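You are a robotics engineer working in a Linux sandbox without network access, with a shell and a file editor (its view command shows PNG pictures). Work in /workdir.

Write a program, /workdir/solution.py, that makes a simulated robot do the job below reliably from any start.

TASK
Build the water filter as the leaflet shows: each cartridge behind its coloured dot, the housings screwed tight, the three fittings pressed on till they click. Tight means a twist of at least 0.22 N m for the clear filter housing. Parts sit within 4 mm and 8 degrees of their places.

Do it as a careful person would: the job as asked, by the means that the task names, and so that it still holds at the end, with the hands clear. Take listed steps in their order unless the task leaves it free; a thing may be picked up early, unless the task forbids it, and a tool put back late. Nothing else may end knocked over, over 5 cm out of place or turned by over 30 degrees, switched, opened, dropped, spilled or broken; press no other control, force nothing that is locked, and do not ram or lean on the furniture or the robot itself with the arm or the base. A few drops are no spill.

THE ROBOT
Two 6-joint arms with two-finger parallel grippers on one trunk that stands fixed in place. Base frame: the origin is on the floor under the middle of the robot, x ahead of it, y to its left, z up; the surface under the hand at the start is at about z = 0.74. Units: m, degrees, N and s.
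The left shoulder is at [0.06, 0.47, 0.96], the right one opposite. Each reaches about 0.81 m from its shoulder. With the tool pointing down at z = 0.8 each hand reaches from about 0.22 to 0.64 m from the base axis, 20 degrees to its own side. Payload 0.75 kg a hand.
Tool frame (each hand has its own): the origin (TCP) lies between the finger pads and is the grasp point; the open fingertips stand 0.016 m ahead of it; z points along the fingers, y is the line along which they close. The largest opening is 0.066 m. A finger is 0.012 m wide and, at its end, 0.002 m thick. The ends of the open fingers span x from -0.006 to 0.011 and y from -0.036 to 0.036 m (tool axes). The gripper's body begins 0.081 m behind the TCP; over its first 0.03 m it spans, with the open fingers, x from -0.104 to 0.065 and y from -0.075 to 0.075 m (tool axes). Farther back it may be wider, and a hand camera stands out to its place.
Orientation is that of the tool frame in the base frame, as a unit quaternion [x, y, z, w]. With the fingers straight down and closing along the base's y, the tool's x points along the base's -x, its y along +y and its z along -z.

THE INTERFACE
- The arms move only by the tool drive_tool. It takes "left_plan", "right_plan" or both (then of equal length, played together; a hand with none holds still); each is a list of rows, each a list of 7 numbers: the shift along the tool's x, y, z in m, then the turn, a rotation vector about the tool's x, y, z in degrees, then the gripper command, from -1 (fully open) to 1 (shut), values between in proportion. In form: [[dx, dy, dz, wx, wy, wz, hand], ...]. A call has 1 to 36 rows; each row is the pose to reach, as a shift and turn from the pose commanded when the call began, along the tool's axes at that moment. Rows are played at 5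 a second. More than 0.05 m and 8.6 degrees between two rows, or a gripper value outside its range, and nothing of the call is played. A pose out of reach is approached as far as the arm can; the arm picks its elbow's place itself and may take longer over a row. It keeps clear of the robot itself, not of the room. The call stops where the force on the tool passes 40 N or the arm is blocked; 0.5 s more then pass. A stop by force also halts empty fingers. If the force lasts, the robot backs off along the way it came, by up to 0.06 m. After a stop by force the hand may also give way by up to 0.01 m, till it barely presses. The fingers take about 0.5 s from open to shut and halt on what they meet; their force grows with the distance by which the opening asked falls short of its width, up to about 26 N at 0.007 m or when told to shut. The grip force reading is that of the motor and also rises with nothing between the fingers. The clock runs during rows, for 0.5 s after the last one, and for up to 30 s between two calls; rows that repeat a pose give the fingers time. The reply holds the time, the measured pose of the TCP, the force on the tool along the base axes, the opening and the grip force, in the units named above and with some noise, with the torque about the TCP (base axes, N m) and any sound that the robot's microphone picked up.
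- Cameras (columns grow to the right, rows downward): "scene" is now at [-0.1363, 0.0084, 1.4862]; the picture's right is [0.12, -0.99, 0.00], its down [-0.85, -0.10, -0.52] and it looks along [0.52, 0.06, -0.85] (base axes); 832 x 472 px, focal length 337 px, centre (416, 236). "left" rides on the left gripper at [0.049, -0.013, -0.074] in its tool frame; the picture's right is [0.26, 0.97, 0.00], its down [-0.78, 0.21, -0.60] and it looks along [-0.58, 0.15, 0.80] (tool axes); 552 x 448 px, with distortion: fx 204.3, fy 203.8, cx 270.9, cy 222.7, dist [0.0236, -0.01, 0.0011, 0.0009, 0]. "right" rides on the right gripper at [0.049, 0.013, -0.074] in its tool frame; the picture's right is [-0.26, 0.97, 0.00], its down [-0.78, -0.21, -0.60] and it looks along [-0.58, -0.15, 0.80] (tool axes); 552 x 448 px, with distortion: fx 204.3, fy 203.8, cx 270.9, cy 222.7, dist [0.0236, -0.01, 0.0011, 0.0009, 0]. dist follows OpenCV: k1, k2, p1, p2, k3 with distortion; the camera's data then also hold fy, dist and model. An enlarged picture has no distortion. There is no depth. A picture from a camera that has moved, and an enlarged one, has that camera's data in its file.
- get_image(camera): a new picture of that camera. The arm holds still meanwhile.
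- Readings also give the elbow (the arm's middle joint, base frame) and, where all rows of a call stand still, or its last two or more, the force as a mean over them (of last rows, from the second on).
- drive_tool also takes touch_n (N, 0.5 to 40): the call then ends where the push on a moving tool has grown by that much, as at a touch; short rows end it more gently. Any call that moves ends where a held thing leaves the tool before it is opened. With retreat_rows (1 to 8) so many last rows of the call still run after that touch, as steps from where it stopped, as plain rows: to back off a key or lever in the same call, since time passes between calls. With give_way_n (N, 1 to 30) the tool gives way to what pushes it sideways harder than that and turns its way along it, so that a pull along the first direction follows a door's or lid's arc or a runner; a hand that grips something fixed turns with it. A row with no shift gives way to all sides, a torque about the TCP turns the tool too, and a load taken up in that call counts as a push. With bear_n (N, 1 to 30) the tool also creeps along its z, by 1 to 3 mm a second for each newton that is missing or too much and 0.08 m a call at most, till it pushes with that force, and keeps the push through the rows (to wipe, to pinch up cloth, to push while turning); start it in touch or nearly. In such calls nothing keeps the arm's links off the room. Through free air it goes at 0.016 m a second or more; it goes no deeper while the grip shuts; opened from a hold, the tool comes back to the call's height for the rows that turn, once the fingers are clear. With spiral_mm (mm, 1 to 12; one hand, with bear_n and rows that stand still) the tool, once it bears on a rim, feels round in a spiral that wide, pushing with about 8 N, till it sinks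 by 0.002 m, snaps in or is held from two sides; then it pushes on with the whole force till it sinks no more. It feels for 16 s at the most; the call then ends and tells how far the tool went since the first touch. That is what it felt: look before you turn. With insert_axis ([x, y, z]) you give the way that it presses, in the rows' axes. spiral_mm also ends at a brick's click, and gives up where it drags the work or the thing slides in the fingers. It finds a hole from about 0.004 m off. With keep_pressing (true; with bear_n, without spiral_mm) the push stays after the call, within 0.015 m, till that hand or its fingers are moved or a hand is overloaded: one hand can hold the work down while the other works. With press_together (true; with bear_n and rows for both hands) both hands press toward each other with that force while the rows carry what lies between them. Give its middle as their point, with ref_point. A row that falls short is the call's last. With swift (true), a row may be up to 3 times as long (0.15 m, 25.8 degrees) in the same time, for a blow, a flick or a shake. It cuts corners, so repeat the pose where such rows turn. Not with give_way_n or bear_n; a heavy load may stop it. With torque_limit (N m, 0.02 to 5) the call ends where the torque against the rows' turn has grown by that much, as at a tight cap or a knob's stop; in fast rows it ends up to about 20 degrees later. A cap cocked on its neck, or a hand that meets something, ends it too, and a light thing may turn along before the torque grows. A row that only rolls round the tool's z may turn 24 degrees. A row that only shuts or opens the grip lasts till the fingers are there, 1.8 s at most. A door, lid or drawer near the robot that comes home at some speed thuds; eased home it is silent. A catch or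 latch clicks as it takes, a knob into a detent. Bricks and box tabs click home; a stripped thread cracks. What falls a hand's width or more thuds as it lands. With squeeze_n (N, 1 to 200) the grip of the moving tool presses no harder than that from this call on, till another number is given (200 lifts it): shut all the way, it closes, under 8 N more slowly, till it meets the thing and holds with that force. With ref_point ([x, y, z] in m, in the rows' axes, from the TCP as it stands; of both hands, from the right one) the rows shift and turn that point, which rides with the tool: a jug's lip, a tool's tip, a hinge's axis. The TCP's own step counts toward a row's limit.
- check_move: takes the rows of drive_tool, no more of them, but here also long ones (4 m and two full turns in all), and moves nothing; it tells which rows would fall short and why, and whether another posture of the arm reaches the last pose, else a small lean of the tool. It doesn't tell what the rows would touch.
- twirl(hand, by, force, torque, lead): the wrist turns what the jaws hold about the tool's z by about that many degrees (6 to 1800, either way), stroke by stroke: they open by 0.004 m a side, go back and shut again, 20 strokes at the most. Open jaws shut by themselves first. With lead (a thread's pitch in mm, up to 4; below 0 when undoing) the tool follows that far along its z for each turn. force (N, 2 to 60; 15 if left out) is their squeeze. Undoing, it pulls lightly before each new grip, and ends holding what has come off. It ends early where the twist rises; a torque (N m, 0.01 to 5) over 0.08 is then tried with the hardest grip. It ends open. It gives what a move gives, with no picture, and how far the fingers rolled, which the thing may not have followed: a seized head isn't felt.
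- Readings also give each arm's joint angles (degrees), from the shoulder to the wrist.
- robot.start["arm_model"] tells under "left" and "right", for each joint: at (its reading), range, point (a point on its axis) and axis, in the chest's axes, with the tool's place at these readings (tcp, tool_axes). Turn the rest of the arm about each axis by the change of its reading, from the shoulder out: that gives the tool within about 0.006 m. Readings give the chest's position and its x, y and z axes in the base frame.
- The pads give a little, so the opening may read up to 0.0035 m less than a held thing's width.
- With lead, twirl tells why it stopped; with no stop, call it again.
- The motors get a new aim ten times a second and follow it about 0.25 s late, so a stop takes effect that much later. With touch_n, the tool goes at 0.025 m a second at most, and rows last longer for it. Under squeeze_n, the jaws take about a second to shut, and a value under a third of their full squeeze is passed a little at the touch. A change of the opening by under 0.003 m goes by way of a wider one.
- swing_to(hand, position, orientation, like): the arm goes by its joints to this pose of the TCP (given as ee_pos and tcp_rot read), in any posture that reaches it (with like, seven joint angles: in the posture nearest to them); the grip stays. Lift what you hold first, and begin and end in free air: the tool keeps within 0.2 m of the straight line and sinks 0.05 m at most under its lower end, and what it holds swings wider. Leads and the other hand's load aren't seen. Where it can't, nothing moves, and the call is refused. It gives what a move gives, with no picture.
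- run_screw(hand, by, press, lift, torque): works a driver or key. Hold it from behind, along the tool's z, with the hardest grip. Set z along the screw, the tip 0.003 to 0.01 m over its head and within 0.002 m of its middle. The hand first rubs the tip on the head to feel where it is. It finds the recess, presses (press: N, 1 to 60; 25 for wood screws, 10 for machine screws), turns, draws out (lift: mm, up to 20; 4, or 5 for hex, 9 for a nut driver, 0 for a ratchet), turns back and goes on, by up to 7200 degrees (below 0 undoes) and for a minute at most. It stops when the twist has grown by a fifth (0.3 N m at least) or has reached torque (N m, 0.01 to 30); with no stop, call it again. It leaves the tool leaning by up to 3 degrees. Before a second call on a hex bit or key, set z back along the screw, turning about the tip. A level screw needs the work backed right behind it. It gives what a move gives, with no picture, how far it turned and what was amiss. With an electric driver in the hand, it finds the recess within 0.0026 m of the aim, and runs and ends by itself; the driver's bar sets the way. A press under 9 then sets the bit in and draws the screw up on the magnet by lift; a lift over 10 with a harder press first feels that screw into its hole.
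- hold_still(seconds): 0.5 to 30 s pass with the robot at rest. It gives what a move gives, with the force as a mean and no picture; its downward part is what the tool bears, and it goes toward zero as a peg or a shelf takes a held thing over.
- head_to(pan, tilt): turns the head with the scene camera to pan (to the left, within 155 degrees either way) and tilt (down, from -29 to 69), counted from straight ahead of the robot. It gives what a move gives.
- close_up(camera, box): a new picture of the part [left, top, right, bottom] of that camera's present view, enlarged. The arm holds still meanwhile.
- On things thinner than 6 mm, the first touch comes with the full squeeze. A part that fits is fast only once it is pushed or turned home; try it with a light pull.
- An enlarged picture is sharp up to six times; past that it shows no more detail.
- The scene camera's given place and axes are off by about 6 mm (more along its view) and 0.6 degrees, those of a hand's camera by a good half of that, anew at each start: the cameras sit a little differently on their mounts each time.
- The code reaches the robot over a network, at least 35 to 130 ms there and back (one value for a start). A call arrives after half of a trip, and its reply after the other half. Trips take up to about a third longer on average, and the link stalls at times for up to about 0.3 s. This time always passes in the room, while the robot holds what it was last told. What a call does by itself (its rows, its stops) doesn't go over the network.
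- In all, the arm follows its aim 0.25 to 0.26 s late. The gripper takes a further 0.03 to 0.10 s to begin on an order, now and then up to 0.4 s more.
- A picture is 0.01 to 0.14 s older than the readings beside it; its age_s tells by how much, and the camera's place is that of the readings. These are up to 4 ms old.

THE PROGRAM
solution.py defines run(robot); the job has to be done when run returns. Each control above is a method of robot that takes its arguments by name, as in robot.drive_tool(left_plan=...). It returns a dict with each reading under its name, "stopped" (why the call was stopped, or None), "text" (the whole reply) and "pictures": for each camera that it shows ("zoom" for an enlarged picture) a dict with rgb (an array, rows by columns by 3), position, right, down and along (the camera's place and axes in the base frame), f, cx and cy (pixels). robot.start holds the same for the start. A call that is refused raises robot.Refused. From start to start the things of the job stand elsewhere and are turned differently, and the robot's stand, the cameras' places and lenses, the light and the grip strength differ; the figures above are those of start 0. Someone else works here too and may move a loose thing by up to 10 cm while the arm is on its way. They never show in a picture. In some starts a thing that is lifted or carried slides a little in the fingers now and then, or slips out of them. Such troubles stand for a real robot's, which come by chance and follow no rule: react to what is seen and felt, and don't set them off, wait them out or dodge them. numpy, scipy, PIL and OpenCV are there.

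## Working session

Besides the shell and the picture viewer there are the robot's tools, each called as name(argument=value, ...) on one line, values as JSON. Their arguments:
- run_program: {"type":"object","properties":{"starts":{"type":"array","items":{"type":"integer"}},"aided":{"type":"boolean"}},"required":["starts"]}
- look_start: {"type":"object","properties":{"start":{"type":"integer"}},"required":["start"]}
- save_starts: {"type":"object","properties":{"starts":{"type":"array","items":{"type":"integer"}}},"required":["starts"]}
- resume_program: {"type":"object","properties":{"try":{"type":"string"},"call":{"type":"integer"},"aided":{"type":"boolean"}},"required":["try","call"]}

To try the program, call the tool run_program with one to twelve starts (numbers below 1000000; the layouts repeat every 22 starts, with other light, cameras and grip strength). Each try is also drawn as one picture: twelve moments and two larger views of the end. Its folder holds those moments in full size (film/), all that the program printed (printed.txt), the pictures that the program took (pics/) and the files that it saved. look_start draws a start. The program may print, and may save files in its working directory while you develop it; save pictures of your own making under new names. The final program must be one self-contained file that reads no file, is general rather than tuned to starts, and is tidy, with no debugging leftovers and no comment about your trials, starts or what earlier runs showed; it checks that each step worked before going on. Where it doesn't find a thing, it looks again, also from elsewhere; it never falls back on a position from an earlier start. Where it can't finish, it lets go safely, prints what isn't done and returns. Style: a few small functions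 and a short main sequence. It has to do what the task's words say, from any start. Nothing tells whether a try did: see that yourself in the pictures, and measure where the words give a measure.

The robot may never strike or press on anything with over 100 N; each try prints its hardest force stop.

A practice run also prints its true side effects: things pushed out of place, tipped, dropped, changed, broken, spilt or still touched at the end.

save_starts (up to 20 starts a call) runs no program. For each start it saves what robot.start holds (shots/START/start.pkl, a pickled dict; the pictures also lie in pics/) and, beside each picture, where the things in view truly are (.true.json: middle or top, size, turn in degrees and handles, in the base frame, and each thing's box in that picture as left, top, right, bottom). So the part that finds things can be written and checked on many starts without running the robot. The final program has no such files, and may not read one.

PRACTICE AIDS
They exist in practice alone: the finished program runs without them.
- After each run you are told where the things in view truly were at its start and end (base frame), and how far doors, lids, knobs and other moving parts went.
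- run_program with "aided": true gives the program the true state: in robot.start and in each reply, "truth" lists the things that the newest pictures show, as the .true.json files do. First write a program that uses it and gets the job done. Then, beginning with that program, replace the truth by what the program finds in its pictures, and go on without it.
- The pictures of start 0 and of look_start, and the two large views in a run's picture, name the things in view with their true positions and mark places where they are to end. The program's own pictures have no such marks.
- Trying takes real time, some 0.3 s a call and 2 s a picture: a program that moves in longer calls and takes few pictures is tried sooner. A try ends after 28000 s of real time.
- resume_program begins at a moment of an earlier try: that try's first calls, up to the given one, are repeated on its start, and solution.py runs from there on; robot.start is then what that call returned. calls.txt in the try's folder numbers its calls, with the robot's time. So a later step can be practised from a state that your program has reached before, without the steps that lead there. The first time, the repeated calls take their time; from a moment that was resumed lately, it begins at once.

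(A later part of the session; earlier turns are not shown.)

```bash
cd /workdir && cat src/00_head.py src/10_geometry.py src/20_edges.py src/25_shapes.py
```

```text
"""Builds the water filter of the leaflet: rings, cartridges, end pieces, housings, fittings."""
from collections import namedtuple

import cv2
import numpy as np
from numpy import radians
from numpy.linalg import cholesky, inv, norm
from scipy.linalg import block_diag
from scipy.ndimage import gaussian_filter1d
from scipy.spatial.transform import Rotation

TABLE = 0.74
UP = np.array([0.0, 0.0, 1.0])
Fit = namedtuple("Fit", "pose unknowns covariance quality merit")
FAINT = 12.0
EDGE_NOISE = 1.5

# ---------------------------------------------------------------- geometry

def frame(position=(0, 0, 0), rotvec=(0, 0, 0)):
    T = np.eye(4)
    T[:3, :3] = cv2.Rodrigues(np.array(rotvec, float))[0]
    T[:3, 3] = position
    return T


def twisted(T, twist):
    """T after a shift and a turn, both given in its own axes."""
    return T @ frame(twist[:3], twist[3:])


def difference(A, B):
    """The twist that takes B to A."""
    D = inv(B) @ A
    return np.r_[D[:3, 3], Rotation.from_matrix(D[:3, :3]).as_rotvec()]


def apply(T, points):
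    return np.asarray(points, float) @ T[:3, :3].T + T[:3, 3]


def raised(T, height):
    return frame(UP * height) @ T


def yaw_of(T):
    """The turn about the upright axis, for a thing that stands and for a tool alike."""
    return np.arctan2(-T[0, 1], T[1, 1])


def tool_pose(position, azimuth, tilt):
    """A tool that points toward the azimuth, tilted that far from straight down."""
    return frame(position, UP * azimuth) @ frame(rotvec=(0, np.pi - tilt, 0))


def line(A, B, step):
    """Poses from A to B, at most step apart (a radian counts as 0.3 m)."""
    twist = difference(B, A)
    count = int(max(norm(twist[:3]), norm(twist[3:]) * 0.3) / step) + 1
    return [twisted(A, twist * k / count) for k in range(1, count + 1)]


def wrapped(angle):
    return (angle + np.pi) % (2 * np.pi) - np.pi


def unit(v):
    return v / (norm(v, axis=-1, keepdims=True) + 1e-12)


def deviations(mm, degrees):
    """Standard deviations of a twist; each of the two may be one number or three."""
    return np.r_[np.ones(3) * mm / 1000, np.ones(3) * radians(degrees)]


def hidden_by(points, eye, cylinders):
    """Which points lie behind upright cylinders (x, y, radius, bottom, top), seen from eye."""
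    hidden = np.zeros(len(points), bool)
    ray = eye - points
    for x, y, radius, bottom, top in cylinders:
        q = points[:, :2] - (x, y)
        a, b = (ray[:, :2] ** 2).sum(1) + 1e-12, (q * ray[:, :2]).sum(1)
        root = np.sqrt(np.maximum(b * b - a * ((q ** 2).sum(1) - radius ** 2), 0))
        span = np.sort((np.array([[bottom], [top]]) - points[:, 2]) / (ray[:, 2] + 1e-12), axis=0)
        hidden |= np.maximum(np.maximum((-b - root) / a, span[0]), 1e-3) < np.minimum((root - b) / a, span[1])
    return hidden


# ---------------------------------------------------------------- edge models
# An edge model is an array with one row for each point: its place (3), its tangent (3),
# a direction that leads out of the surface there (3), and the contrast expected across it.

ANY, LIGHT, DARK, RED, BLUE, GREEN, BRASS, PALE = range(8)
CONTRAST = np.array([[0, 0, 0], [.33, .33, .33], [-.33, -.33, -.33], [1, -1, 0], [-1, 0, 1],
                     [-1, 1, 0], [0, 0, -.8], [-.7, 0, 1]], np.float32)


def line_edges(a, b, outward, contrast, step):
    a, b = np.array(a, float), np.array(b, float)
    count = max(int(norm(b - a) / step), 1)
    points = a + (b - a) * (np.arange(count)[:, None] + 0.5) / count
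    return np.c_[points, np.tile(np.r_[unit(b - a), outward, contrast], (count, 1))]


def turned_edges(profile, eye, step, at=(0, 0)):
    """The outline of a turned shape. The profile runs from the top down in rows of radius and
    height (mm), contrast as an outline and contrast as an inner crease (None: not looked for)."""
    r, z = np.array([row[:2] for row in profile]).T / 1000
    eye = eye - (*at, 0)
    bearing, distance = np.arctan2(eye[1], eye[0]), np.hypot(*eye[:2])
    count = max(int(2 * np.pi * abs(r).max() / step), 12)
    angle = bearing + np.arange(count) * 2 * np.pi / count
    radial, around = [np.c_[np.cos(a), np.sin(a), 0 * a] for a in (angle, angle + np.pi / 2)]
    out, up = -np.diff(z), np.diff(r)
    facing = out[:, None] * (radial @ eye - r[:-1, None]) + (up * (eye[2] - z[:-1]))[:, None] > 0
    facing = np.vstack([np.full(count, eye[2] > z[0]), facing, np.full(count, eye[2] < z[-1])])
    edges = [np.zeros((0, 10))]
    for k, (_, _, outline, crease) in enumerate(profile):
        for seen, contrast in ((facing[k] != facing[k + 1], outline), (facing[k] & facing[k + 1], crease)):
            if contrast is not None:
                edges.append(np.c_[radial * r[k] + (0, 0, z[k]), around, radial, np.full(count, contrast)][seen])
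        if k + 1 < len(r) and out[k] > step / 2 and outline is not None:
            cosine = (r[k] - up[k] * (eye[2] - z[k]) / out[k]) / distance
            for a in (bearing + np.arccos(cosine) * np.array([1, -1]) if abs(cosine) < 1 else ()):
                u = np.array([np.cos(a), np.sin(a), 0])
                edges.append(line_edges(u * r[k] + (0, 0, z[k]), u * r[k + 1] + (0, 0, z[k + 1]), u, outline, step))
    return np.vstack(edges) + np.r_[at, np.zeros(8)]


def tube_edges(path, radius, contrast, eye, step):
    edges = []
    for a, b in zip(path, path[1:]):
        side = unit(np.cross(b - a, eye - a))
        edges += [line_edges(a + u * radius, b + u * radius, u, contrast, step) for u in (side, -side)]
    return np.vstack(edges)


def base_edges(eye, step):
    edges = [turned_edges(shape, eye, step, at) for at in BOSSES for shape in (BOSS, PEG)]
    edges += [turned_edges(STUB, eye, step * 0.6, at) for at in STUBS.values()]
    for axis, side in ((0, 1), (0, -1), (1, 1), (1, -1)):
        outward, along = side * np.eye(3)[axis], np.eye(3)[1 - axis] * (SLAB[1 - axis] - 0.006)
        beyond = eye @ outward - SLAB[axis]
        if beyond < 0:
            over_bevel = eye[2] - SLAB[2] > -beyond
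            middle = outward * (SLAB[axis] - BEVEL * (not over_bevel)) + (0, 0, SLAB[2] - BEVEL * over_bevel)
            edges.append(line_edges(middle - along, middle + along, outward, LIGHT, step * 1.5))
    edges = np.vstack(edges)
    solid = [(*at, *size) for at in BOSSES for size in ((0.0212, 0.028, 0.0427), (0.0048, 0.043, 0.054))]
    return edges[~hidden_by(edges[:, :3], eye, solid)]


def finger_edges(width):
    edges = []
    for side in (1, -1):
        near, far, root, near_back, shoulder = (FINGER + (0, width / 2, 0)) * (1, side, 1)
        edges += [line_edges(near, far, (0, -side, 0), DARK, 0.001),
                  line_edges(far, (far + root) / 2, (0, -side, 0), DARK, 0.0015),
                  line_edges(near_back, shoulder, (0, side, 0), DARK, 0.002)]
    return np.vstack(edges)
class Shape:
    """A kind of part: turned profiles and bent tubes about its upright axis, and where it is gripped (mm)."""

    def __init__(self, name, profiles, grip_height, grip_width, tubes=()):
        self.name, self.profiles = name, profiles
        self.grip_height, self.grip_width = grip_height / 1000, grip_width / 1000
        self.tubes = [(np.insert(path, 1, 0, axis=1) / 1000, radius / 1000, contrast) for path, radius, contrast in tubes]
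        rims = np.array([row[:2] for profile in profiles for row in profile]) / 1000
        self.radius = rims[:, 0].max()
        self.solids = np.array([(0, 0, self.radius, 0, rims[:, 1].max())] + [
            (x, 0, radius, z - radius, z + radius) for path, radius, _ in self.tubes for a, b in zip(path, path[1:])
            for x, _, z in np.linspace(a, b, int(norm(b - a) / 0.009) + 2)[1:]])
        self.height = self.solids[:, 4].max()
        self.hull = np.array([(x + r * np.cos(a), r * np.sin(a), z) for x, _, r, *ends in self.solids for z in ends
                              for a in np.arange(0, 2 * np.pi, np.pi / 6 if r > 0.008 else np.pi / 2)])

    def edges(self, eye, step):
        edges = np.vstack([turned_edges(profile, eye, step) for profile in self.profiles]
                          + [tube_edges(*tube, eye, step) for tube in self.tubes])
        core = [(0, 0, r / 1000 - 0.001, z_low / 1000, z / 1000 - 0.001) for profile in self.profiles
                for (r, z, *_), (_, z_low, *_) in zip(profile, profile[1:]) if z - z_low > 8]
        return edges[~hidden_by(edges[:, :3], eye, core)]


def cartridge(colour, contrast):
    return Shape(colour + " cartridge", [[(4.2, 101, LIGHT, None), (5.2, 100, LIGHT, None), (5.2, 96, None, None)],
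                                         [(16.3, 95, contrast, None), (17.3, 94, contrast, None), (17.3, 0, contrast, None)]], 80, 34.6)


RING = Shape("ring", [[(29, 6, RED, None), (29, 0, RED, None)], [(-24, 6, RED, None), (-24, 0, RED, None)]], 3, 58)
CARTRIDGES = [cartridge("white", ANY), cartridge("black", DARK), cartridge("green", GREEN)]
CAP = Shape("end piece", [[(12, 12, BLUE, None), (14, 10, BLUE, None), (14, 0, BLUE, None)]], 7, 28)
HOUSING = Shape("housing", [[(25, 125, PALE, None), (27.7, 122, PALE, None), (27.7, 18, None, None)],
                            [(28.5, 18, ANY, ANY), (28.5, 0, ANY, None)]], 108, 55.5)
ELBOW = Shape("elbow", [[(8.5, 30, ANY, None), (10.3, 28, ANY, None), (10.3, 0, ANY, None)]], 16, 20.6,
              [([(11, 22), (22, 22)], 5, ANY), ([(22, 22), (25.7, 22)], 4.2, BLUE)])
KNOB = Shape("knob", [[(10, 20, RED, None), (12.5, 17.5, RED, None), (12.5, 0, RED, None)]], 12, 25)
SPOUT = Shape("spout", [[(9, 28, ANY, ANY), (15, 20, ANY, None), (15, 0, ANY, None)]], 40, 9,
              [([(0, 30), (0, 112), (8, 129), (20, 135.5), (36, 135.5), (48, 129), (55.5, 115), (55.5, 103)], 4.5, ANY)])

# The filter base, in its own frame: x to the back, y to the left, z up from the table.
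SLAB, BEVEL = (0.060, 0.125, 0.028), 0.0034
BOSSES = [(0.022, 0.083), (0.022, 0.0), (0.022, -0.083)]
STUBS = {"elbow": (-0.042, 0.1), "knob": (-0.042, -0.04), "spout": (-0.042, -0.1)}
BOSS = [(21.9, 43, LIGHT, LIGHT), (23, 41.5, None, None), (23, 39, DARK, None), (23, 28, ANY, None)]
PEG = [(4.6, 55, LIGHT, LIGHT), (5.8, 53.6, None, None), (5.8, 52, DARK, None), (5.8, 43, DARK, None)]
STUB = [(3.2, 40, BRASS, None), (4.4, 38.6, BRASS, None), (4.4, 28, BRASS, None)]
BASE = Shape("base", [BOSS], 0, 0)
BASE.edges, BASE.hull = base_edges, np.array([(x, y, z) for x in (-1, 1) for y in (-1, 1) for z in (0, 2)]) * SLAB
BASE.solids = np.array([(*at, *size) for at in BOSSES for size in ((0.023, 0, 0.043), (0.006, 0, 0.055))]
                       + [(*at, 0.005, 0, 0.04) for at in STUBS.values()])

# The hand, in the tool's frame; a finger's y counts from its inner face.
FINGER = np.array([[8.15, 0, 16], [-1.6, 0, 16], [-20.35, 5.4, -35], [8.15, 2.16, 16], [14.5, 15.3, -15]]) / 1000
FINGER_HULL = np.array([[9, -1, 17], [-2.5, -1, 17], [9, 3.5, 17], [-2.5, 3.5, 17], [-30, 6, -60], [27, 6, -60],
                        [16, 17, -15], [26, 40, -50], [-26, 40, -50]]) / 1000
PINCH = np.array([0.0035, 0, 0.0115])
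HAND_BOXES = np.array([[-35, 35, -75, 75, -111, -81], [35, 65, -33, 33, -100, -70], [-104, -35, -25, 25, -125, -81],
                       [-40, 40, -40, 40, -220, -111]]) / 1000
```

```bash
cd /workdir && cat src/30_picture.py src/40_belief.py src/50_arm.py
```

```text
# ---------------------------------------------------------------- pictures

def camera_pose(data):
    axes = np.array([data["right"], data["down"], data["along"]]).T
    return frame(data["position"], Rotation.from_matrix(axes).as_rotvec())


class Picture:
    """An undistorted picture, its camera's pose, and a mask of the pixels that may be used."""

    def __init__(self, data, pose):
        self.rgb, self.pose = data["rgb"].astype(np.float32), pose
        self.focal, self.centre = data["f"], np.array([data["cx"], data["cy"]])
        self.usable = np.zeros(self.rgb.shape[:2], np.uint8)
        self.usable[4:-4, 4:-4] = 1
        self.slopes = {}

    def project(self, points):
        local = apply(inv(self.pose), points)
        return local[..., :2] / np.maximum(local[..., 2:], 0.005) * self.focal + self.centre

    def hide(self, points):
        hull = cv2.convexHull(self.project(points).clip(-3000, 3000).astype(np.int32))
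        cv2.fillConvexPoly(self.usable, hull, 0)

    def slope(self, contrast, blur):
        """The gradient of the colour that marks this contrast, as the height of a step."""
        if (contrast, blur) not in self.slopes:
            grey = cv2.GaussianBlur(self.rgb @ CONTRAST[contrast or LIGHT], (0, 0), blur)
            both = np.dstack([cv2.Sobel(grey, -1, 1, 0), cv2.Sobel(grey, -1, 0, 1)])
            self.slopes[contrast, blur] = both * (-0.3 * blur) * self.usable[..., None]
        return self.slopes[contrast, blur]

    def agreement(self, pixels, normals, contrasts, blur):
        """How well the picture shows an edge at each pixel (hypotheses by points), from 0 to 1."""
        result = np.zeros(pixels.shape[:2], np.float32)
        normals = np.broadcast_to(normals, pixels.shape)
        for contrast in np.unique(contrasts):
            these = contrasts == contrast
            g, n = sample(self.slope(contrast, blur), pixels[:, these]), normals[:, these]
            across = g[..., 0] * n[..., 0] + g[..., 1] * n[..., 1]
            across = (np.abs(across) if contrast == ANY else across) - np.abs(g[..., 0] * n[..., 1] - g[..., 1] * n[..., 0])
            result[:, these] = across.clip(0) / (across.clip(0) + FAINT)
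        return result

    def nearest_edges(self, pixels, normals, contrasts, reach):
        """For each point the way along its normal to the likeliest edge, and that edge's strength."""
        way = np.arange(-reach - 3, reach + 3.1, 0.5)
        lines = pixels[:, None] + way[:, None] * normals[:, None]
        colours = sum(sample(self.rgb, lines + k * normals[:, None, ::-1] * (1, -1)) for k in (-2, 0, 2)) / 3
        change = -gaussian_filter1d(colours, 2.0, axis=1, order=1) * 6
        height = np.where(contrasts[:, None] == ANY, norm(change, axis=2) * 0.6,
                          np.einsum("nkc,nc->nk", change, CONTRAST[contrasts]))[:, 5:-5]
        peak = (height[:, 1:-1] >= height[:, :-2]) & (height[:, 1:-1] > height[:, 2:]) & (height[:, 1:-1] > 0)
        merit = peak * np.sqrt(height[:, 1:-1].clip(0)) * np.exp(-(way[6:-6] / reach) ** 2)
        best = merit.argmax(1)
        a, b, c = [height[np.arange(len(best)), best + k] for k in range(3)]
        found = merit.max(1) > 0
        return (way[6:-6][best] + 0.25 * (a - c) / np.minimum(a - 2 * b + c, -1e-6)) * found, found * b / (abs(b) + FAINT)


def sample(image, pixels):
    pixels = pixels.astype(np.float32)
    return np.concatenate([cv2.remap(image, part, None, cv2.INTER_LINEAR)
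                           for part in np.array_split(pixels, len(pixels) // 30000 + 1)])


def linearise(picture, model, pose, spread):
    """A model's usable edge points in the picture, and how they move with each unknown."""
    edges = model(apply(inv(pose), picture.pose[:3, 3]), pose)
    points = apply(pose, edges[:, :3])
    keep = sample(picture.usable, picture.project(points)[None])[0] > 0 if len(points) else []
    edges, points = edges[keep], points[keep]
    pixels = picture.project(points)
    tangent, outward = [picture.project(points + 1e-4 * edges[:, k:k + 3] @ pose[:3, :3].T) - pixels for k in (3, 6)]
    normals = unit(tangent)[:, ::-1] * (1, -1)
    normals *= np.where((normals * outward).sum(1) < 0, -1, 1)[:, None]
    shifts = (spread[:3].T[:, None] + np.cross(spread[3:].T[:, None], edges[:, :3])) @ pose[:3, :3].T
    return pixels, normals, edges[:, 9].astype(int), (picture.project(points + 1e-3 * shifts) - pixels) * 1e3


def search(picture, pixels, normals, contrasts, motion):
    """A few likely values of the unknowns, found by trying many, from blurred to sharp."""
    random, size = np.random.default_rng(0), len(motion)
    stiffness = np.einsum("anc,bnc->ab", motion, motion) / len(pixels)
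    trials = random.normal(size=(4000, size)) * 1.2
    widest = np.sqrt(np.linalg.eigvalsh(stiffness)[-1])
    for blur in [b for b in (8, 4, 2) if b < widest / 2.5] + [1.2]:
        step = cholesky(inv(stiffness / (1.2 * blur) ** 2 + 2 * np.eye(size)))
        for _ in range(2):
            places = pixels + np.tensordot(trials, motion, 1)
            merit = picture.agreement(places, normals, contrasts, blur).mean(1) - 0.004 * (trials ** 2).sum(1)
            best, left = [], trials[np.argsort(-merit)[:400]]
            while len(left) and len(best) < 12:
                best.append(left[0])
                left = left[(((left - left[0]) @ stiffness) * (left - left[0])).sum(1) > (0.8 * blur) ** 2]
            trials = np.vstack([best, np.repeat(best, 60, 0) + random.normal(size=(60 * len(best), size)) @ step.T * 0.6])
    return best[:4]


def fit(picture, model, pose, spread):
    """Fit an edge model whose pose may be off by twists of spread @ (unit normal unknowns)."""
    size = spread.shape[1]
    start = linearise(picture, model, pose, spread)
    best = Fit(pose, np.zeros(size), np.eye(size), 0.0, -np.inf)
    if len(start[0]) < 15:
        return best
    for x in search(picture, *[a[::len(start[0]) // 250 + 1] for a in start[:3]], start[3][:, ::len(start[0]) // 250 + 1]):
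        for reach in (5, 4, 3, 2, 2):
            pixels, normals, contrasts, motion = linearise(picture, model, twisted(pose, spread @ x), spread)
            if len(pixels) < 15:
                break
            offset, strength = picture.nearest_edges(pixels, normals, contrasts, reach)
            slope, step = np.einsum("knc,nc->nk", motion, normals), np.zeros(size)
            for _ in range(4):
                weight = strength / (1 + ((offset - slope @ step) / (reach / 3)) ** 2) ** 2
                information = slope.T @ (slope * weight[:, None]) / EDGE_NOISE ** 2 + np.eye(size)
                step = np.linalg.solve(information, slope.T @ (weight * offset) / EDGE_NOISE ** 2 - x)
            x = x + step
        else:
            merit = weight.sum() / max(len(weight), len(start[0])) - 0.004 * x @ x
            if merit > best.merit:
                best = Fit(twisted(pose, spread @ x), x, inv(information), weight.mean(), merit)
    return best

# ---------------------------------------------------------------- what is known, and how well

class Belief:
    """A Kalman filter over all that is uncertain; each arm, camera and thing owns a block of it."""

    def __init__(self):
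        self.mean, self.covariance = np.zeros(0), np.zeros((0, 0))

    def add(self, spread):
        self.mean = np.r_[self.mean, 0 * spread]
        self.covariance = block_diag(self.covariance, np.diag(spread ** 2))
        return slice(len(self.mean) - len(spread), len(self.mean))

    def loosen(self, block, covariance, keep=1.0):
        self.mean[block] *= keep
        self.covariance[block] *= keep
        self.covariance[:, block] *= keep
        self.covariance[block, block] += covariance

    def slope(self, pose_of):
        pose = pose_of(self.mean)
        return np.array([difference(pose_of(self.mean + step), pose) for step in np.eye(len(self.mean)) * 1e-5]).T * 1e5

    def replace(self, block, pose_of):
        """Let the block stand for the error of that pose from now on."""
        change = np.eye(len(self.mean))
        change[block] = self.slope(pose_of)
        self.covariance = change @ self.covariance @ change.T
        self.mean[block] = 0

    def spread(self, pose_of, noise):
        """The spread of a pose, and how unit normal unknowns of that spread bear on the belief."""
        slope = self.slope(pose_of)
        spread = cholesky(slope @ self.covariance @ slope.T + np.diag(noise ** 2))
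        return spread, self.covariance @ slope.T @ inv(spread).T

    def learn(self, gain, found):
        self.mean += gain @ found.unknowns
        self.covariance -= gain @ (np.eye(6) - found.covariance) @ gain.T


class Thing:
    """A thing with an uncertain pose, either in the room or on its carrier (a hand, the base)."""

    def __init__(self, belief, shape):
        self.belief, self.shape, self.block = belief, shape, belief.add(np.zeros(6))
        self.carrier, self.anchor = None, None

    def local(self, x=None):
        return twisted(self.anchor, (self.belief.mean if x is None else x)[self.block])

    def pose(self, x=None):
        return self.carrier.pose(x) @ self.local(x) if self.carrier else self.local(x)

    def cylinders(self):
        pose, solids = self.pose(), self.shape.solids
        middles = apply(pose, np.c_[solids[:, :2], solids[:, 3:].mean(1)])
        return np.c_[middles[:, :2], solids[:, 2], solids[:, 3:] + pose[2, 3]]

    def put(self, anchor, spread, carrier=None):
        self.carrier, self.anchor = carrier, anchor
        self.belief.loosen(self.block, np.diag(spread ** 2), keep=0)

    def loosen(self, spread):
        self.belief.loosen(self.block, np.diag(spread ** 2))

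    def hand_to(self, carrier):
        def relative(x):
            return inv(carrier.pose(x)) @ self.pose(x)
        anchor = relative(self.belief.mean)
        self.belief.replace(self.block, relative)
        self.carrier, self.anchor = carrier, anchor


class Camera:
    """A camera that sits a little off its given place, on the head or on a hand."""

    def __init__(self, robot, belief, name, mount_error, arm=None):
        self.robot, self.belief, self.name, self.arm = robot, belief, name, arm
        self.block = belief.add(mount_error)
        self.lens = robot.start["pictures"][name]
        self.given = (inv(arm.reading) if arm else np.eye(4)) @ camera_pose(self.lens)

    def pose(self, x=None):
        own = twisted(self.given, (self.belief.mean if x is None else x)[self.block])
        return self.arm.pose(x) @ own if self.arm else own

    def picture(self, points):
        """An enlarged picture that shows as much of these points as the camera sees."""
        size = np.array(self.lens["rgb"].shape[1::-1])
        points = np.vstack([points + shift for shift in np.r_[np.eye(3), -np.eye(3)] * 0.012])
        pixels = Picture(self.lens, self.pose()).project(points).clip(0, size)
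        extent = size * np.clip((np.ptp(pixels, axis=0) / size).max(), 0.17, 1)
        corner = ((pixels.min(0) + pixels.max(0) - extent) / 2).clip(0, size - extent)
        reply = self.robot.close_up(camera=self.name, box=[int(v) for v in (*corner, *(corner + extent))])
        return Picture(reply["pictures"]["zoom"], self.pose())

# ---------------------------------------------------------------- arms

UPPER_ARM, FOREARM, HAND = 0.3059, 0.3, 0.2
ELBOW_CRANK = radians([0, -11.31, 11.31, 0, 0, 0])
JOINTS = [0, 1, 3, 4, 5, 6]
OPEN = 0.066
STICKING = 0.016
FLEX = deviations(1.3, 0.4)


class Setback(Exception):
    """A step did not work; it may after a new look."""


class Arm:
    """An arm whose readings are off by joint offsets and flex, and whose joints stick."""

    def __init__(self, robot, belief, side):
        self.robot, self.belief, self.side = robot, belief, side
        model = robot.start["arm_model"][side]
        self.shoulder = np.add(model["point"][1], robot.start["chest position"])
        self.mirror = np.where([1, 0, 0, 1, 0, 1], -np.sign(self.shoulder[1]), 1)
        self.limits = np.sort((radians(model["range"])[JOINTS].T - ELBOW_CRANK) * self.mirror, axis=0)
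        self.limits += radians([[3, 3, 30, 4, 4, 4], [-3, -2, -8, -4, -4, -4]])
        self.offsets = belief.add(np.r_[radians([1.5, 1.5, 1.5, 2, 2, 3.5]), 0.002, 0.002, 0.002])
        self.flex = belief.add(FLEX)
        self.reading, self.opening, self.lead = None, OPEN, np.zeros(6)
        self.read(robot.start)
        self.command = self.reading
        self.camera = Camera(robot, belief, side, deviations(np.array([3.5, 3.5, 6]), 0.4), self)

    def forward(self, angles):
        azimuth, lean, elbow, *wrist = angles
        T = frame(self.shoulder, UP * azimuth) @ frame(rotvec=(0, lean, 0)) @ frame(UP * UPPER_ARM, (0, elbow, 0))
        return T @ frame(UP * FOREARM, UP * wrist[0]) @ frame(rotvec=(0, wrist[1], 0)) @ frame(UP * HAND, UP * wrist[2])

    def inverse(self, poses, roll=0.0):
        """Joint angles for the poses, stretched out where too far, with the forearm's roll near roll."""
        poses = np.array(poses)
        wrist = poses[:, :3, 3] - HAND * poses[:, :3, 2] - self.shoulder
        span = norm(wrist, axis=1)
        azimuth = np.arctan2(wrist[:, 1], wrist[:, 0])
        elbow = np.arccos(((span ** 2 - UPPER_ARM ** 2 - FOREARM ** 2) / (2 * UPPER_ARM * FOREARM)).clip(-1, 0.98))
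        lean = np.arccos(wrist[:, 2] / span) - np.arctan2(FOREARM * np.sin(elbow), UPPER_ARM + FOREARM * np.cos(elbow))
        R = Rotation.from_euler("ZY", np.c_[azimuth, lean + elbow]).inv().as_matrix() @ poses[:, :3, :3]
        flip = np.where(R[:, 0, 2] * np.cos(roll) + R[:, 1, 2] * np.sin(roll) < 0, -1, 1)
        return np.c_[azimuth, lean, elbow, np.arctan2(flip * R[:, 1, 2], flip * R[:, 0, 2]),
                     flip * np.arccos(R[:, 2, 2].clip(-1, 1)), np.arctan2(flip * R[:, 2, 1], -flip * R[:, 2, 0])]

    def pose(self, x=None):
        """Where the tool truly is."""
        x = self.belief.mean if x is None else x
        return frame(x[self.offsets][6:]) @ twisted(self.forward(self.angles + x[self.offsets][:6]), x[self.flex])

    def angles_for(self, poses, roll=0.0):
        """What the joints read when the tool is truly at these poses."""
        x = self.belief.mean
        return self.inverse(frame(-x[self.offsets][6:]) @ np.array(poses) @ inv(twisted(np.eye(4), x[self.flex])),
                            roll) - x[self.offsets][:6]

    def read(self, reply):
        before, self.reply = self.reading, reply
        self.reading = frame(reply[self.side + "_ee_pos"], Rotation.from_quat(reply[self.side + "_tcp_rot"]).as_rotvec())
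        self.angles = self.inverse([self.reading], radians(reply[self.side + "_joint angles"][4]) * self.mirror[3])[0]
        self.width, self.force = reply[self.side + "_gripper_width"], np.array(reply[self.side + "_force"])
        if before is not None:
            keep = np.exp(-norm(difference(self.reading, before) * [4, 4, 4, 1, 1, 1]))
            self.belief.loosen(self.flex, np.diag(FLEX ** 2) * (1 - keep ** 2), keep)

    def drive(self, commands, **options):
        """Play commanded poses; tells why it stopped, if it did."""
        for first in range(0, len(commands), 36):
            twists = [difference(pose, self.command) for pose in commands[first:first + 36]]
            rows = [[*t[:3].tolist(), *np.degrees(t[3:]).tolist(), 1 - 2 * self.opening / OPEN] for t in twists]
            self.read(self.robot.drive_tool(**{self.side + "_plan": rows}, **options))
            if self.reply["stopped"] or "out of reach" in self.reply["text"]:
                self.command = self.reading
                return self.reply["stopped"] or "out of reach"
            self.command = self.reading if "bear_n" in options else twisted(self.command, twists[-1])

    def aim(self, pose):
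        """The command that brings the tool to a true pose from above."""
        return twisted(self.forward(self.angles_for([pose])[0]), self.lead)

    def move(self, pose, step=0.025, **options):
        return self.drive(line(self.command, self.aim(pose), step), **options)

    def lift(self, height, step=0.025):
        self.move(raised(self.pose(), height + STICKING), step)

    def lower(self, pose, point=PINCH, tolerance=1.0):
        """Come down on a pose, where the joints' friction acts alike each time, till the point is over its place."""
        for attempt in range(7):
            rise = max(STICKING + 0.008 - (self.pose() - pose)[2, 3] * 2.5, 0)
            stops = [self.command] + [raised(self.aim(pose), rise)] * bool(rise > 0.003) + [self.aim(pose)]
            if self.drive([T for a, b in zip(stops, stops[1:]) for T in line(a, b, 0.012)]):
                raise Setback("the hand met something on its way down")
            self.lead += (difference(self.command, self.reading) - self.lead) * (0.5 if attempt else 0.8)
            miss = apply(self.pose(), point) - apply(pose, point)
            if norm(miss * (1, 1, 0.3)) < tolerance * (1 + 0.1 * attempt):
                break

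    def bear(self, force, rows=6, **options):
        """Creep straight down till the tool pushes with that force."""
        self.drive([self.command] * rows, bear_n=force, insert_axis=(-UP @ self.pose()[:3, :3]).tolist(), **options)

    def swing(self, angles):
        pose = self.forward(angles)
        like = np.insert(np.degrees(angles * self.mirror + ELBOW_CRANK), 2, 0)
        self.read(self.robot.swing_to(hand=self.side, position=pose[:3, 3].tolist(), like=like.tolist(),
                                      orientation=Rotation.from_matrix(pose[:3, :3]).as_quat().tolist()))
        self.command = self.reading if self.reply["stopped"] else pose

    def grip(self, opening, **options):
        self.opening = float(np.clip(opening, 0, OPEN))
        self.drive([self.command], **options)
```

```bash
cd /workdir && cat src/60_plan.py src/70_bench.py dev/h.py dev/e6.py
```

```text
# ---------------------------------------------------------------- planning

CRUISE = TABLE + 0.2
TRUNK_FRONT = 0.585
TILTS, AZIMUTHS = radians(np.arange(0, 61, 5)), radians(np.arange(0, 360, 10))
Grasp = namedtuple("Grasp", "arm tilt azimuth turn")


def hand_points(opening):
    """Points on the hand's surface, but for the very fingertips."""
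    finger = np.array([(x, y, z) for z in np.arange(-0.07, 0.01, 0.013) for y in (0.003, min(0.04, 0.01 - 0.55 * z))
                       for x in (0.011 - 0.22 * z, 0.002, -0.007 + 0.37 * z)]) + (0, opening / 2, 0)
    boxes = [np.array(np.meshgrid(*[np.linspace(a, b, int((b - a) / 0.024) + 2) for a, b in box.reshape(3, 2)])).reshape(3, -1).T
             for box in HAND_BOXES]
    return np.vstack([finger, finger * (1, -1, 1), *boxes])


def gap_to_cylinders(points, cylinders):
    gap = np.full(points.shape[:-1], 1.0)
    for x, y, radius, bottom, top in cylinders:
        sideways = np.hypot(points[..., 0] - x, points[..., 1] - y) - radius
        gap = np.minimum(gap, np.maximum(sideways, np.maximum(points[..., 2] - top, bottom - points[..., 2])))
    return gap


def gap_to_fixtures(points, bench, base):
    """The gap to the table, the slab, the two leaflets and the other kit."""
    x, y, z = np.moveaxis(apply(inv(bench), points), -1, 0)
    leaflets = np.max([0.08 + 0.3 * z - x, z - 0.3, np.minimum(abs(y) - 0.2, y + 0.41)], axis=0)
    slab = (abs(apply(inv(base), points)) - SLAB).max(-1)
    return np.min([leaflets, np.maximum(y + 0.37, z - 0.03), slab + 0.008, z + 0.008], axis=0)


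def crowding(gap):
    return np.where(gap < 0.004, np.inf, (np.maximum(0.025 - gap, 0) / 0.01) ** 2)


def grasp_poses(foot, shape, azimuths=AZIMUTHS, tilts=TILTS):
    """The tool's poses, by tilt and azimuth, that pinch a part whose foot is there."""
    poses = []
    for tilt in tilts:
        tip = (FINGER[0] - PINCH) @ (np.sin(tilt), 0, np.cos(tilt))
        point = foot + UP * max(shape.grip_height, tip - 0.001)
        poses.append([tool_pose(point, azimuth, tilt) @ frame(-PINCH) for azimuth in azimuths])
    return np.array(poses)


def carried(poses, points):
    return np.einsum("...ij,nj->...ni", poses[..., :3, :3], points) + poses[..., None, :3, 3]


def opening_for(shape):
    return min(OPEN, shape.grip_width + 0.022)


def strain(arm, poses, lift, cruise):
    """The cost of working between these poses and lift above them; endless where the arm cannot."""
    low = arm.angles_for(poses)
    high = arm.angles_for(raised(poses, lift), low[:, 3])
    cost = np.zeros(len(poses))
    for angles in (low, high):
        margin = np.minimum(angles - arm.limits[0], arm.limits[1] - angles).min(1)
        bend = angles[:, 4] * np.sign(low[:, 4])
        cost += np.where((margin < 0) | (bend < radians(8)), np.inf, np.exp(-margin / 0.12) + np.exp(1 - bend / 0.25))
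    cost += (radians(35) / low[:, 2]) ** 3
    wrist = raised(poses, cruise)[:, :3] @ (0, 0, -HAND, 1)
    cost += np.where(norm(wrist - arm.shoulder, axis=1) > 0.63, np.inf, 0)
    cost += crowding(poses[:, :3] @ (0, 0, -0.07, 1) @ (1, 0, 0.4) - TRUNK_FRONT)
    return cost + 0.7 * (low[:, 3] ** 2 + (low[:, 5] / 1.5) ** 2) * (1 - 0.7 * (low[:, 4] > 0.9))


def own_costs(shape):
    """The cost of each tilt and azimuth against the part's own nozzle or neck."""
    points = carried(grasp_poses(np.zeros(3), shape), hand_points(shape.grip_width))
    jutting = [s for s in shape.solids[1:] if s[0] > 0.001]
    return crowding(gap_to_cylinders(points, jutting).min(-1) + 0.004) + TILTS[:, None] / 0.3

# ---------------------------------------------------------------- the bench

class Bench:
    """The robot and all that it knows of the things before it."""

    def __init__(self, robot):
        self.robot, self.belief = robot, Belief()
        self.arms = [Arm(robot, self.belief, side) for side in ("left", "right")]
        self.head = Camera(robot, self.belief, "scene", deviations(np.array([5, 5, 9]), 0.6))
        self.base = Thing(self.belief, BASE)
        self.parts = [Thing(self.belief, shape) for shape in [RING, CAP, HOUSING] * 3 + CARTRIDGES + [ELBOW, KNOB, SPOUT]]
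        self.origin = None

    def held(self, arm):
        return [part for part in self.parts if part.carrier is arm]

    def cylinders(self, without=()):
        return np.vstack([thing.cylinders() for thing in [self.base] + self.parts
                          if thing.anchor is not None and thing not in without] + [np.zeros((0, 5))])

    def gap(self, points, without=()):
        return np.minimum(gap_to_cylinders(points, self.cylinders(without)), gap_to_fixtures(points, self.origin, self.base.pose()))

    def look(self, camera, thing, picture=None, least=0.2):
        """Fit the thing in a picture and learn from it; tells whether it was there."""
        picture = picture or camera.picture(apply(thing.pose(), thing.shape.hull))
        picture.pose = camera.pose()
        picture.usable[4:-4, 4:-4] = 1
        if camera.arm:
            for side in (1, -1):
                picture.hide(apply(camera.arm.pose(), (FINGER_HULL + (0, camera.arm.width / 2, 0)) * (1, side, 1)))
        others = [part for part in self.parts if part.shape is RING] + [thing]
        blockers = self.cylinders(others) + (0, 0, 0.001, 0.001, 0)

        def model(eye, pose):
            edges = thing.shape.edges(eye, np.clip(5 * norm(eye) / picture.focal, 0.0007, 0.003))
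            return edges[~hidden_by(apply(pose, edges[:, :3]), picture.pose[:3, 3], blockers)]

        return self.observe(camera, picture, thing, model, least)

    def observe(self, camera, picture, body, model, least):
        spread, gain = self.belief.spread(lambda x: picture.pose @ inv(camera.pose(x)) @ body.pose(x), deviations(0.25, 0.12))
        found = fit(picture, model, body.pose(), spread)
        if found.quality > least:
            self.belief.learn(gain, found)
        return found.quality > least

    def station_costs(self, part, foot, lift):
        """The cost, by arm, tilt and azimuth, of gripping the part with its foot there."""
        poses = grasp_poses(foot, part.shape).reshape(-1, 4, 4)
        costs = np.array([strain(arm, poses, lift, CRUISE - foot[2]) for arm in self.arms])
        able = np.isfinite(costs).any(0)
        costs[:, able] += crowding(self.gap(carried(poses[able], hand_points(opening_for(part.shape))), [part]).min(1))
        return costs.reshape(2, len(TILTS), -1)

    def travel(self, arm, pose):
        """Go up, across by the joints at a safe height, and down to the pose."""
        held = self.held(arm)
        points = np.vstack([hand_points(arm.width), FINGER] + [apply(part.local(), part.shape.hull) for part in held])
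        ends = [raised(T, max(CRUISE - apply(T, points)[:, 2].min(), 0)) for T in (arm.pose(), pose)]
        arm.move(raised(ends[0], STICKING))
        roll = arm.angles_for([pose])[0, 3]
        for back in np.arange(0, 0.2, 0.04):
            stops = [arm.angles_for([frame((-k, 0, 0.7 * k)) @ T], roll)[0].clip(*arm.limits)
                     for T, k, roll in ((ends[0], back, arm.angles[3]), (ends[1], back, roll), (ends[1], 0, roll))]
            path = np.array([arm.forward(angles) for angles in np.linspace(stops[0], stops[1], 12)])
            if self.gap(carried(path, points), held).min() > 0.02:
                break
        for angles in stops if back else stops[2:]:
            arm.swing(angles)
        arm.lead = difference(arm.command, arm.reading)
        arm.lower(pose)

    def park(self, arm):
        pose = tool_pose(arm.shoulder + (0.2, 0, 0.1), 0, 0)
        if norm(difference(arm.pose(), pose)) > 0.15:
            self.travel(arm, pose)

    def pick(self, part, grasp):
        arm, shape = grasp.arm, part.shape

        def above(height):
            return raised(grasp_poses(part.pose()[:3, 3], shape, [grasp.azimuth], [grasp.tilt])[0, 0], height)

        top = shape.height - shape.grip_height
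        arm.opening = opening_for(shape)
        self.travel(arm, above(top + 0.045))
        for height, tolerance in ((min(top + 0.012, 0.03), 0.003), (0.004 * (shape.height < 0.015), 0.0012)):
            part.loosen(deviations(np.array([2, 2, 0]), 0))
            if not self.look(arm.camera, part):
                raise Setback(f"the {shape.name} is not where it was")
            arm.lower(above(height), PINCH, tolerance)
        if shape.height < 0.015:
            arm.bear(1)
        arm.grip(0)
        part.loosen(deviations(np.array([1.5, 1.5, 0.3]), np.array([0.7, 0.7, 3 * bool(shape.tubes)])))
        if abs(arm.width + 0.001 - shape.grip_width) > 0.003 or not self.look(arm.camera, part):
            raise Setback(f"the {shape.name} is not in the fingers")
        part.hand_to(arm)
        arm.lift(0.02, 0.01)


# ---- experiment helpers
import pickle, time
from PIL import Image
np.set_printoptions(precision=2, suppress=True, linewidth=170)
def mm(v): return np.round(np.array(v) * ([1000] * 3 + [57.3] * 3)[:len(v)], 1)
def draw(pic, model, pose, name):
    px, n, c, _ = linearise(pic, model, pose, np.eye(6)[:, :1]); im = pic.rgb.copy(); im[pic.usable == 0] *= 0.8; im[pic.usable == 0, 2] += 30
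    im = im.clip(0, 255).astype(np.uint8)
    if len(px):
        o, s = pic.nearest_edges(px, n, c, 2)
        for p, oo, ss in zip(px, o, s): cv2.circle(im, tuple(np.round(p).astype(int).tolist()), 1, (0, 220, 0) if abs(oo) < 1 and ss > .3 else (255, 0, 255), -1)
    Image.fromarray(im).save(name, quality=88)
def extra(r): return [l[:250] for l in r['text'].split('\n') if not l.startswith(('clock', 'left_', 'right_', 'chest', 'head pan', 'left joints', 'right joints', 'truth'))]
FILE = []; FITS = []; MOVES = []; N = [0, 0]; LAST = {}
def log(*a):
    if not FILE: FILE.append(open('log.txt', 'w'))
    print('#%d' % N[1], *a, file=FILE[0], flush=True)
def brief(a, tag=''):
    r = a.reply; log(tag, 't%.0f' % r['clock'], mm(a.pose()[:3, 3]), 'F', r[a.side + '_force'], 'M', r[a.side + '_moment'], 'w', a.width, extra(r))
class Spy:
    def __init__(s, robot): s.robot = robot; s.start = robot.start; s.Refused = robot.Refused
    def __getattr__(s, name):
        def call(**kw):
            N[1] += 1; r = getattr(s.robot, name)(**kw); LAST['r'] = r
            e = [l for l in extra(r) if not l.startswith('stops so far')]
            if e and name not in ('close_up', 'get_image'): log('   ', name, e)
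            return r
        return call
_fit = fit
def fit(picture, model, pose, spread):
    f = _fit(picture, model, pose, spread); LAST['f'] = f, spread; return f
_observe = Bench.observe
def observe(self, camera, picture, body, model, least):
    before = body.pose(); ok = _observe(self, camera, picture, body, model, least); f, spread = LAST['f']; N[0] += 1
    name = body.shape.name if hasattr(body, 'shape') else 'fingers'
    draw(picture, model, f.pose, 'fit%03d_%s.jpg' % (N[0], name.replace(' ', '_')))
    FITS.append(dict(n=N[0], call=N[1], name=name, cam=picture.pose, f=picture.focal, c=picture.centre, usable=np.packbits(picture.usable), prior=before, pose=f.pose, spread=spread, q=f.quality, camera=camera.name, hand=camera.arm.pose() if camera.arm else None))
    log('  fit%d' % N[0], camera.name, name, 'OK' if ok else 'BAD', 'q%.2f' % f.quality, 'chi%.1f' % norm(f.unknowns), mm(difference(f.pose, before)), 'sd', mm(np.sqrt(np.diag(spread @ f.covariance @ spread.T))))
    return ok
Bench.observe = observe
_lower = Arm.lower
def lower(self, pose, point=PINCH, tolerance=1.0):
    n = N[1]; _lower(self, pose, point, tolerance); miss = apply(self.pose(), point) - apply(pose, point)
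    MOVES.append(dict(call=N[1], n=N[1] - n, miss=miss, tol=tolerance, angles=self.angles))
    if tolerance < 0.002: log('  lower x%d' % (N[1] - n), mm(miss), 'elbow %.0f' % np.degrees(self.angles[2]))
Arm.lower = lower
def dump(): pickle.dump((FITS, MOVES), open('log.pkl', 'wb'))
def truth(robot, name): return [t for t in robot.get_image(camera='scene').get('truth', []) if name in t['name']]
def show(robot, *names):
    T = truth(robot, ''); log('  truth', [(t['name'][:5], *t['centre'], t['yaw'], t['tilt']) for t in T if any(n in t['name'] for n in names) and (t['foot_top_z'][0] > 0.745 or t['tilt'] or 'base' in t['name'])])
def bearing(a, p): return np.arctan2(*(np.array(p)[:2] - a.shoulder[:2])[::-1])
def from_truth(b, T, first=False):
    T = list(T)
    if first:
        t = [t for t in T if 'base' in t['name']][0]
        b.base.put(frame((*t['centre'][:2], TABLE), UP * radians(t['yaw'] + 90)), deviations(np.array([.5, .5, .01]), np.array([.01, .01, .5]))); b.origin = b.base.pose()
    T = [t for t in T if t['foot_top_z'][0] < 0.745]
    for p in b.parts:
        if p.carrier: continue
        c = [t for t in T if p.shape.name in t['name']]
        if not c: continue
        t = c[0] if p.anchor is None else min(c, key=lambda t: norm(p.pose()[:3, 3] - t['centre'])); T.remove(t)
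        yaw = radians(t['yaw'] + (180 if p.shape is ELBOW else 0)); off = {'elbow': .0077, 'spout': .0225}.get(p.shape.name, 0)
        p.put(frame((t['centre'][0] - off * np.cos(yaw), t['centre'][1] - off * np.sin(yaw), TABLE), UP * yaw), deviations(np.array([1.5, 1.5, .01]), np.array([.01, .01, 3 * bool(p.shape.tubes)])))
def calibrate(b, a):
    g = np.sign(a.shoulder[1]); B = b.base.pose()[:3, 3]
    p = B + (-0.1, 0.08 * g, 0.23); b.travel(a, tool_pose(p, bearing(a, p), radians(15)))
    for w in (0.025, 0.066):
        a.grip(w); a.drive([a.command]); e = finger_edges(a.width)
        b.observe(a.camera, a.camera.picture(apply(a.pose(), e[:, :3])), a, lambda eye, pose: e, 0.2)
    b.look(a.camera, b.base)
    p = B + (-0.06, 0.04 * g, 0.2); a.move(tool_pose(p, bearing(a, p) + 0.5 * g, radians(30))); b.look(a.camera, b.base)
    log('offsets', np.degrees(b.belief.mean[a.offsets][:6]), 'mount', mm(b.belief.mean[a.camera.block])); b.park(a)
def setup(robot):
    b = Bench(robot); from_truth(b, robot.start['truth'], True); robot.head_to(pan=0, tilt=45)
    for a in b.arms: b.park(a)
    for a in b.arms: calibrate(b, a)
    return b
def plan(b, part, seat, lift):
    A = b.station_costs(part, part.pose()[:3, 3], 0.05); Bc = b.station_costs(part, seat[:3, 3], lift); own = own_costs(part.shape)
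    if part.shape.tubes:
        k0, k1 = [int(round(yaw_of(T) / AZIMUTHS[1])) for T in (part.pose(), seat)]
        tot = np.roll(A, -k0, 2) + np.roll(Bc, -k1, 2) + own; i, t, k = np.unravel_index(tot.argmin(), tot.shape)
        return tot.min(), Grasp(b.arms[i], TILTS[t], yaw_of(part.pose()) + AZIMUTHS[k], yaw_of(seat) - yaw_of(part.pose()))
    tot = A.min(2) + Bc.min(2) + own[:, 0]; i, t = np.unravel_index(tot.argmin(), tot.shape)
    return tot.min(), Grasp(b.arms[i], TILTS[t], AZIMUTHS[A[i, t].argmin()], AZIMUTHS[Bc[i, t].argmin()] - AZIMUTHS[A[i, t].argmin()])
def put_on(b, shape, host, at, entry, lift=0.04, force=6, off=(0.002, 0.002, 0), yaw=0):
    from_truth(b, truth(b.robot, ''))
    local = frame(at, UP * radians(yaw))
    opts = [(*plan(b, p, host.pose() @ local, lift), p) for p in b.parts if p.shape is shape and not p.carrier]
    cost, g, part = min(opts, key=lambda o: o[0]); a = g.arm
    log('PLAN', shape.name, '%.1f' % cost, a.side, np.degrees(g[1:]), part.pose()[:3, 3])
    if not np.isfinite(cost): return
    yaw = yaw_of(part.pose()) + g.turn - yaw_of(host.pose()); local = frame(at, UP * yaw)
    b.pick(part, g); log('in hand', mm(apply(part.local(), (0, 0, shape.grip_height))), a.width)
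    above = lambda h: raised(host.pose() @ local, h) @ inv(part.local())
    b.travel(a, above(max(lift - 0.012, entry + 0.02)))
    part.loosen(deviations(1, 1.5) * [1, 1, 1, 1, 1, 0]); b.look(a.camera, part); b.look(a.camera, host)
    if lift > 0.1: a.lower(above(lift - 0.015), part.local()[:3, 3], 0.002)
    a.lower(above(entry + 0.009), part.local()[:3, 3]); b.look(a.camera, host); b.look(a.camera, part)
    a.lower(frame(off) @ above(entry + 0.004), part.local()[:3, 3], 0.0009); log('at', mm(apply(inv(host.pose()), part.pose()[:3, 3]) - at)); show(b.robot, shape.name)
    a.bear(force, spiral_mm=4); log('sunk', mm(apply(inv(host.pose()), part.pose()[:3, 3]) - at), a.force); show(b.robot, shape.name, 'base')
    a.grip(opening_for(shape)); part.put(local, deviations(0.5, 0.5) * [1, 1, 1, 1, 1, 0], host)
    a.lift(0.03, 0.01); b.look(a.camera, part); b.park(a); show(b.robot, shape.name, 'base')
    return part
def screw(b, part):
    a = b.arms[1]; p = part.pose()[:3, 3] + UP * 0.005
    T = grasp_poses(p, HOUSING, [bearing(a, p)], [0])[0, 0]; a.opening = OPEN
    b.travel(a, raised(T, 0.04)); a.lower(T, PINCH, 0.001); log('MARK')
    for k in range(7):
        a.read(a.robot.twirl(hand=a.side, by=180, force=20, lead=2.0, torque=0.3)); a.command = a.reading; a.opening = OPEN; show(a.robot, 'housing', 'base')
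    b.park(a)
def run(robot):
    try:
        b = setup(Spy(robot)); at = BOSSES[2]
        put_on(b, RING, b.base, (*at, 0.028), 0.015, force=3)
        c = put_on(b, CARTRIDGES[2], b.base, (*at, 0.0435), 0.012)
        put_on(b, CAP, c, (0, 0, 0.0945), 0.006)
        screw(b, put_on(b, HOUSING, b.base, (*at, 0.034), 0.009, 0.135))
        put_on(b, KNOB, b.base, (*STUBS['knob'], 0.028), 0.012, force=12)
    finally: dump()
```

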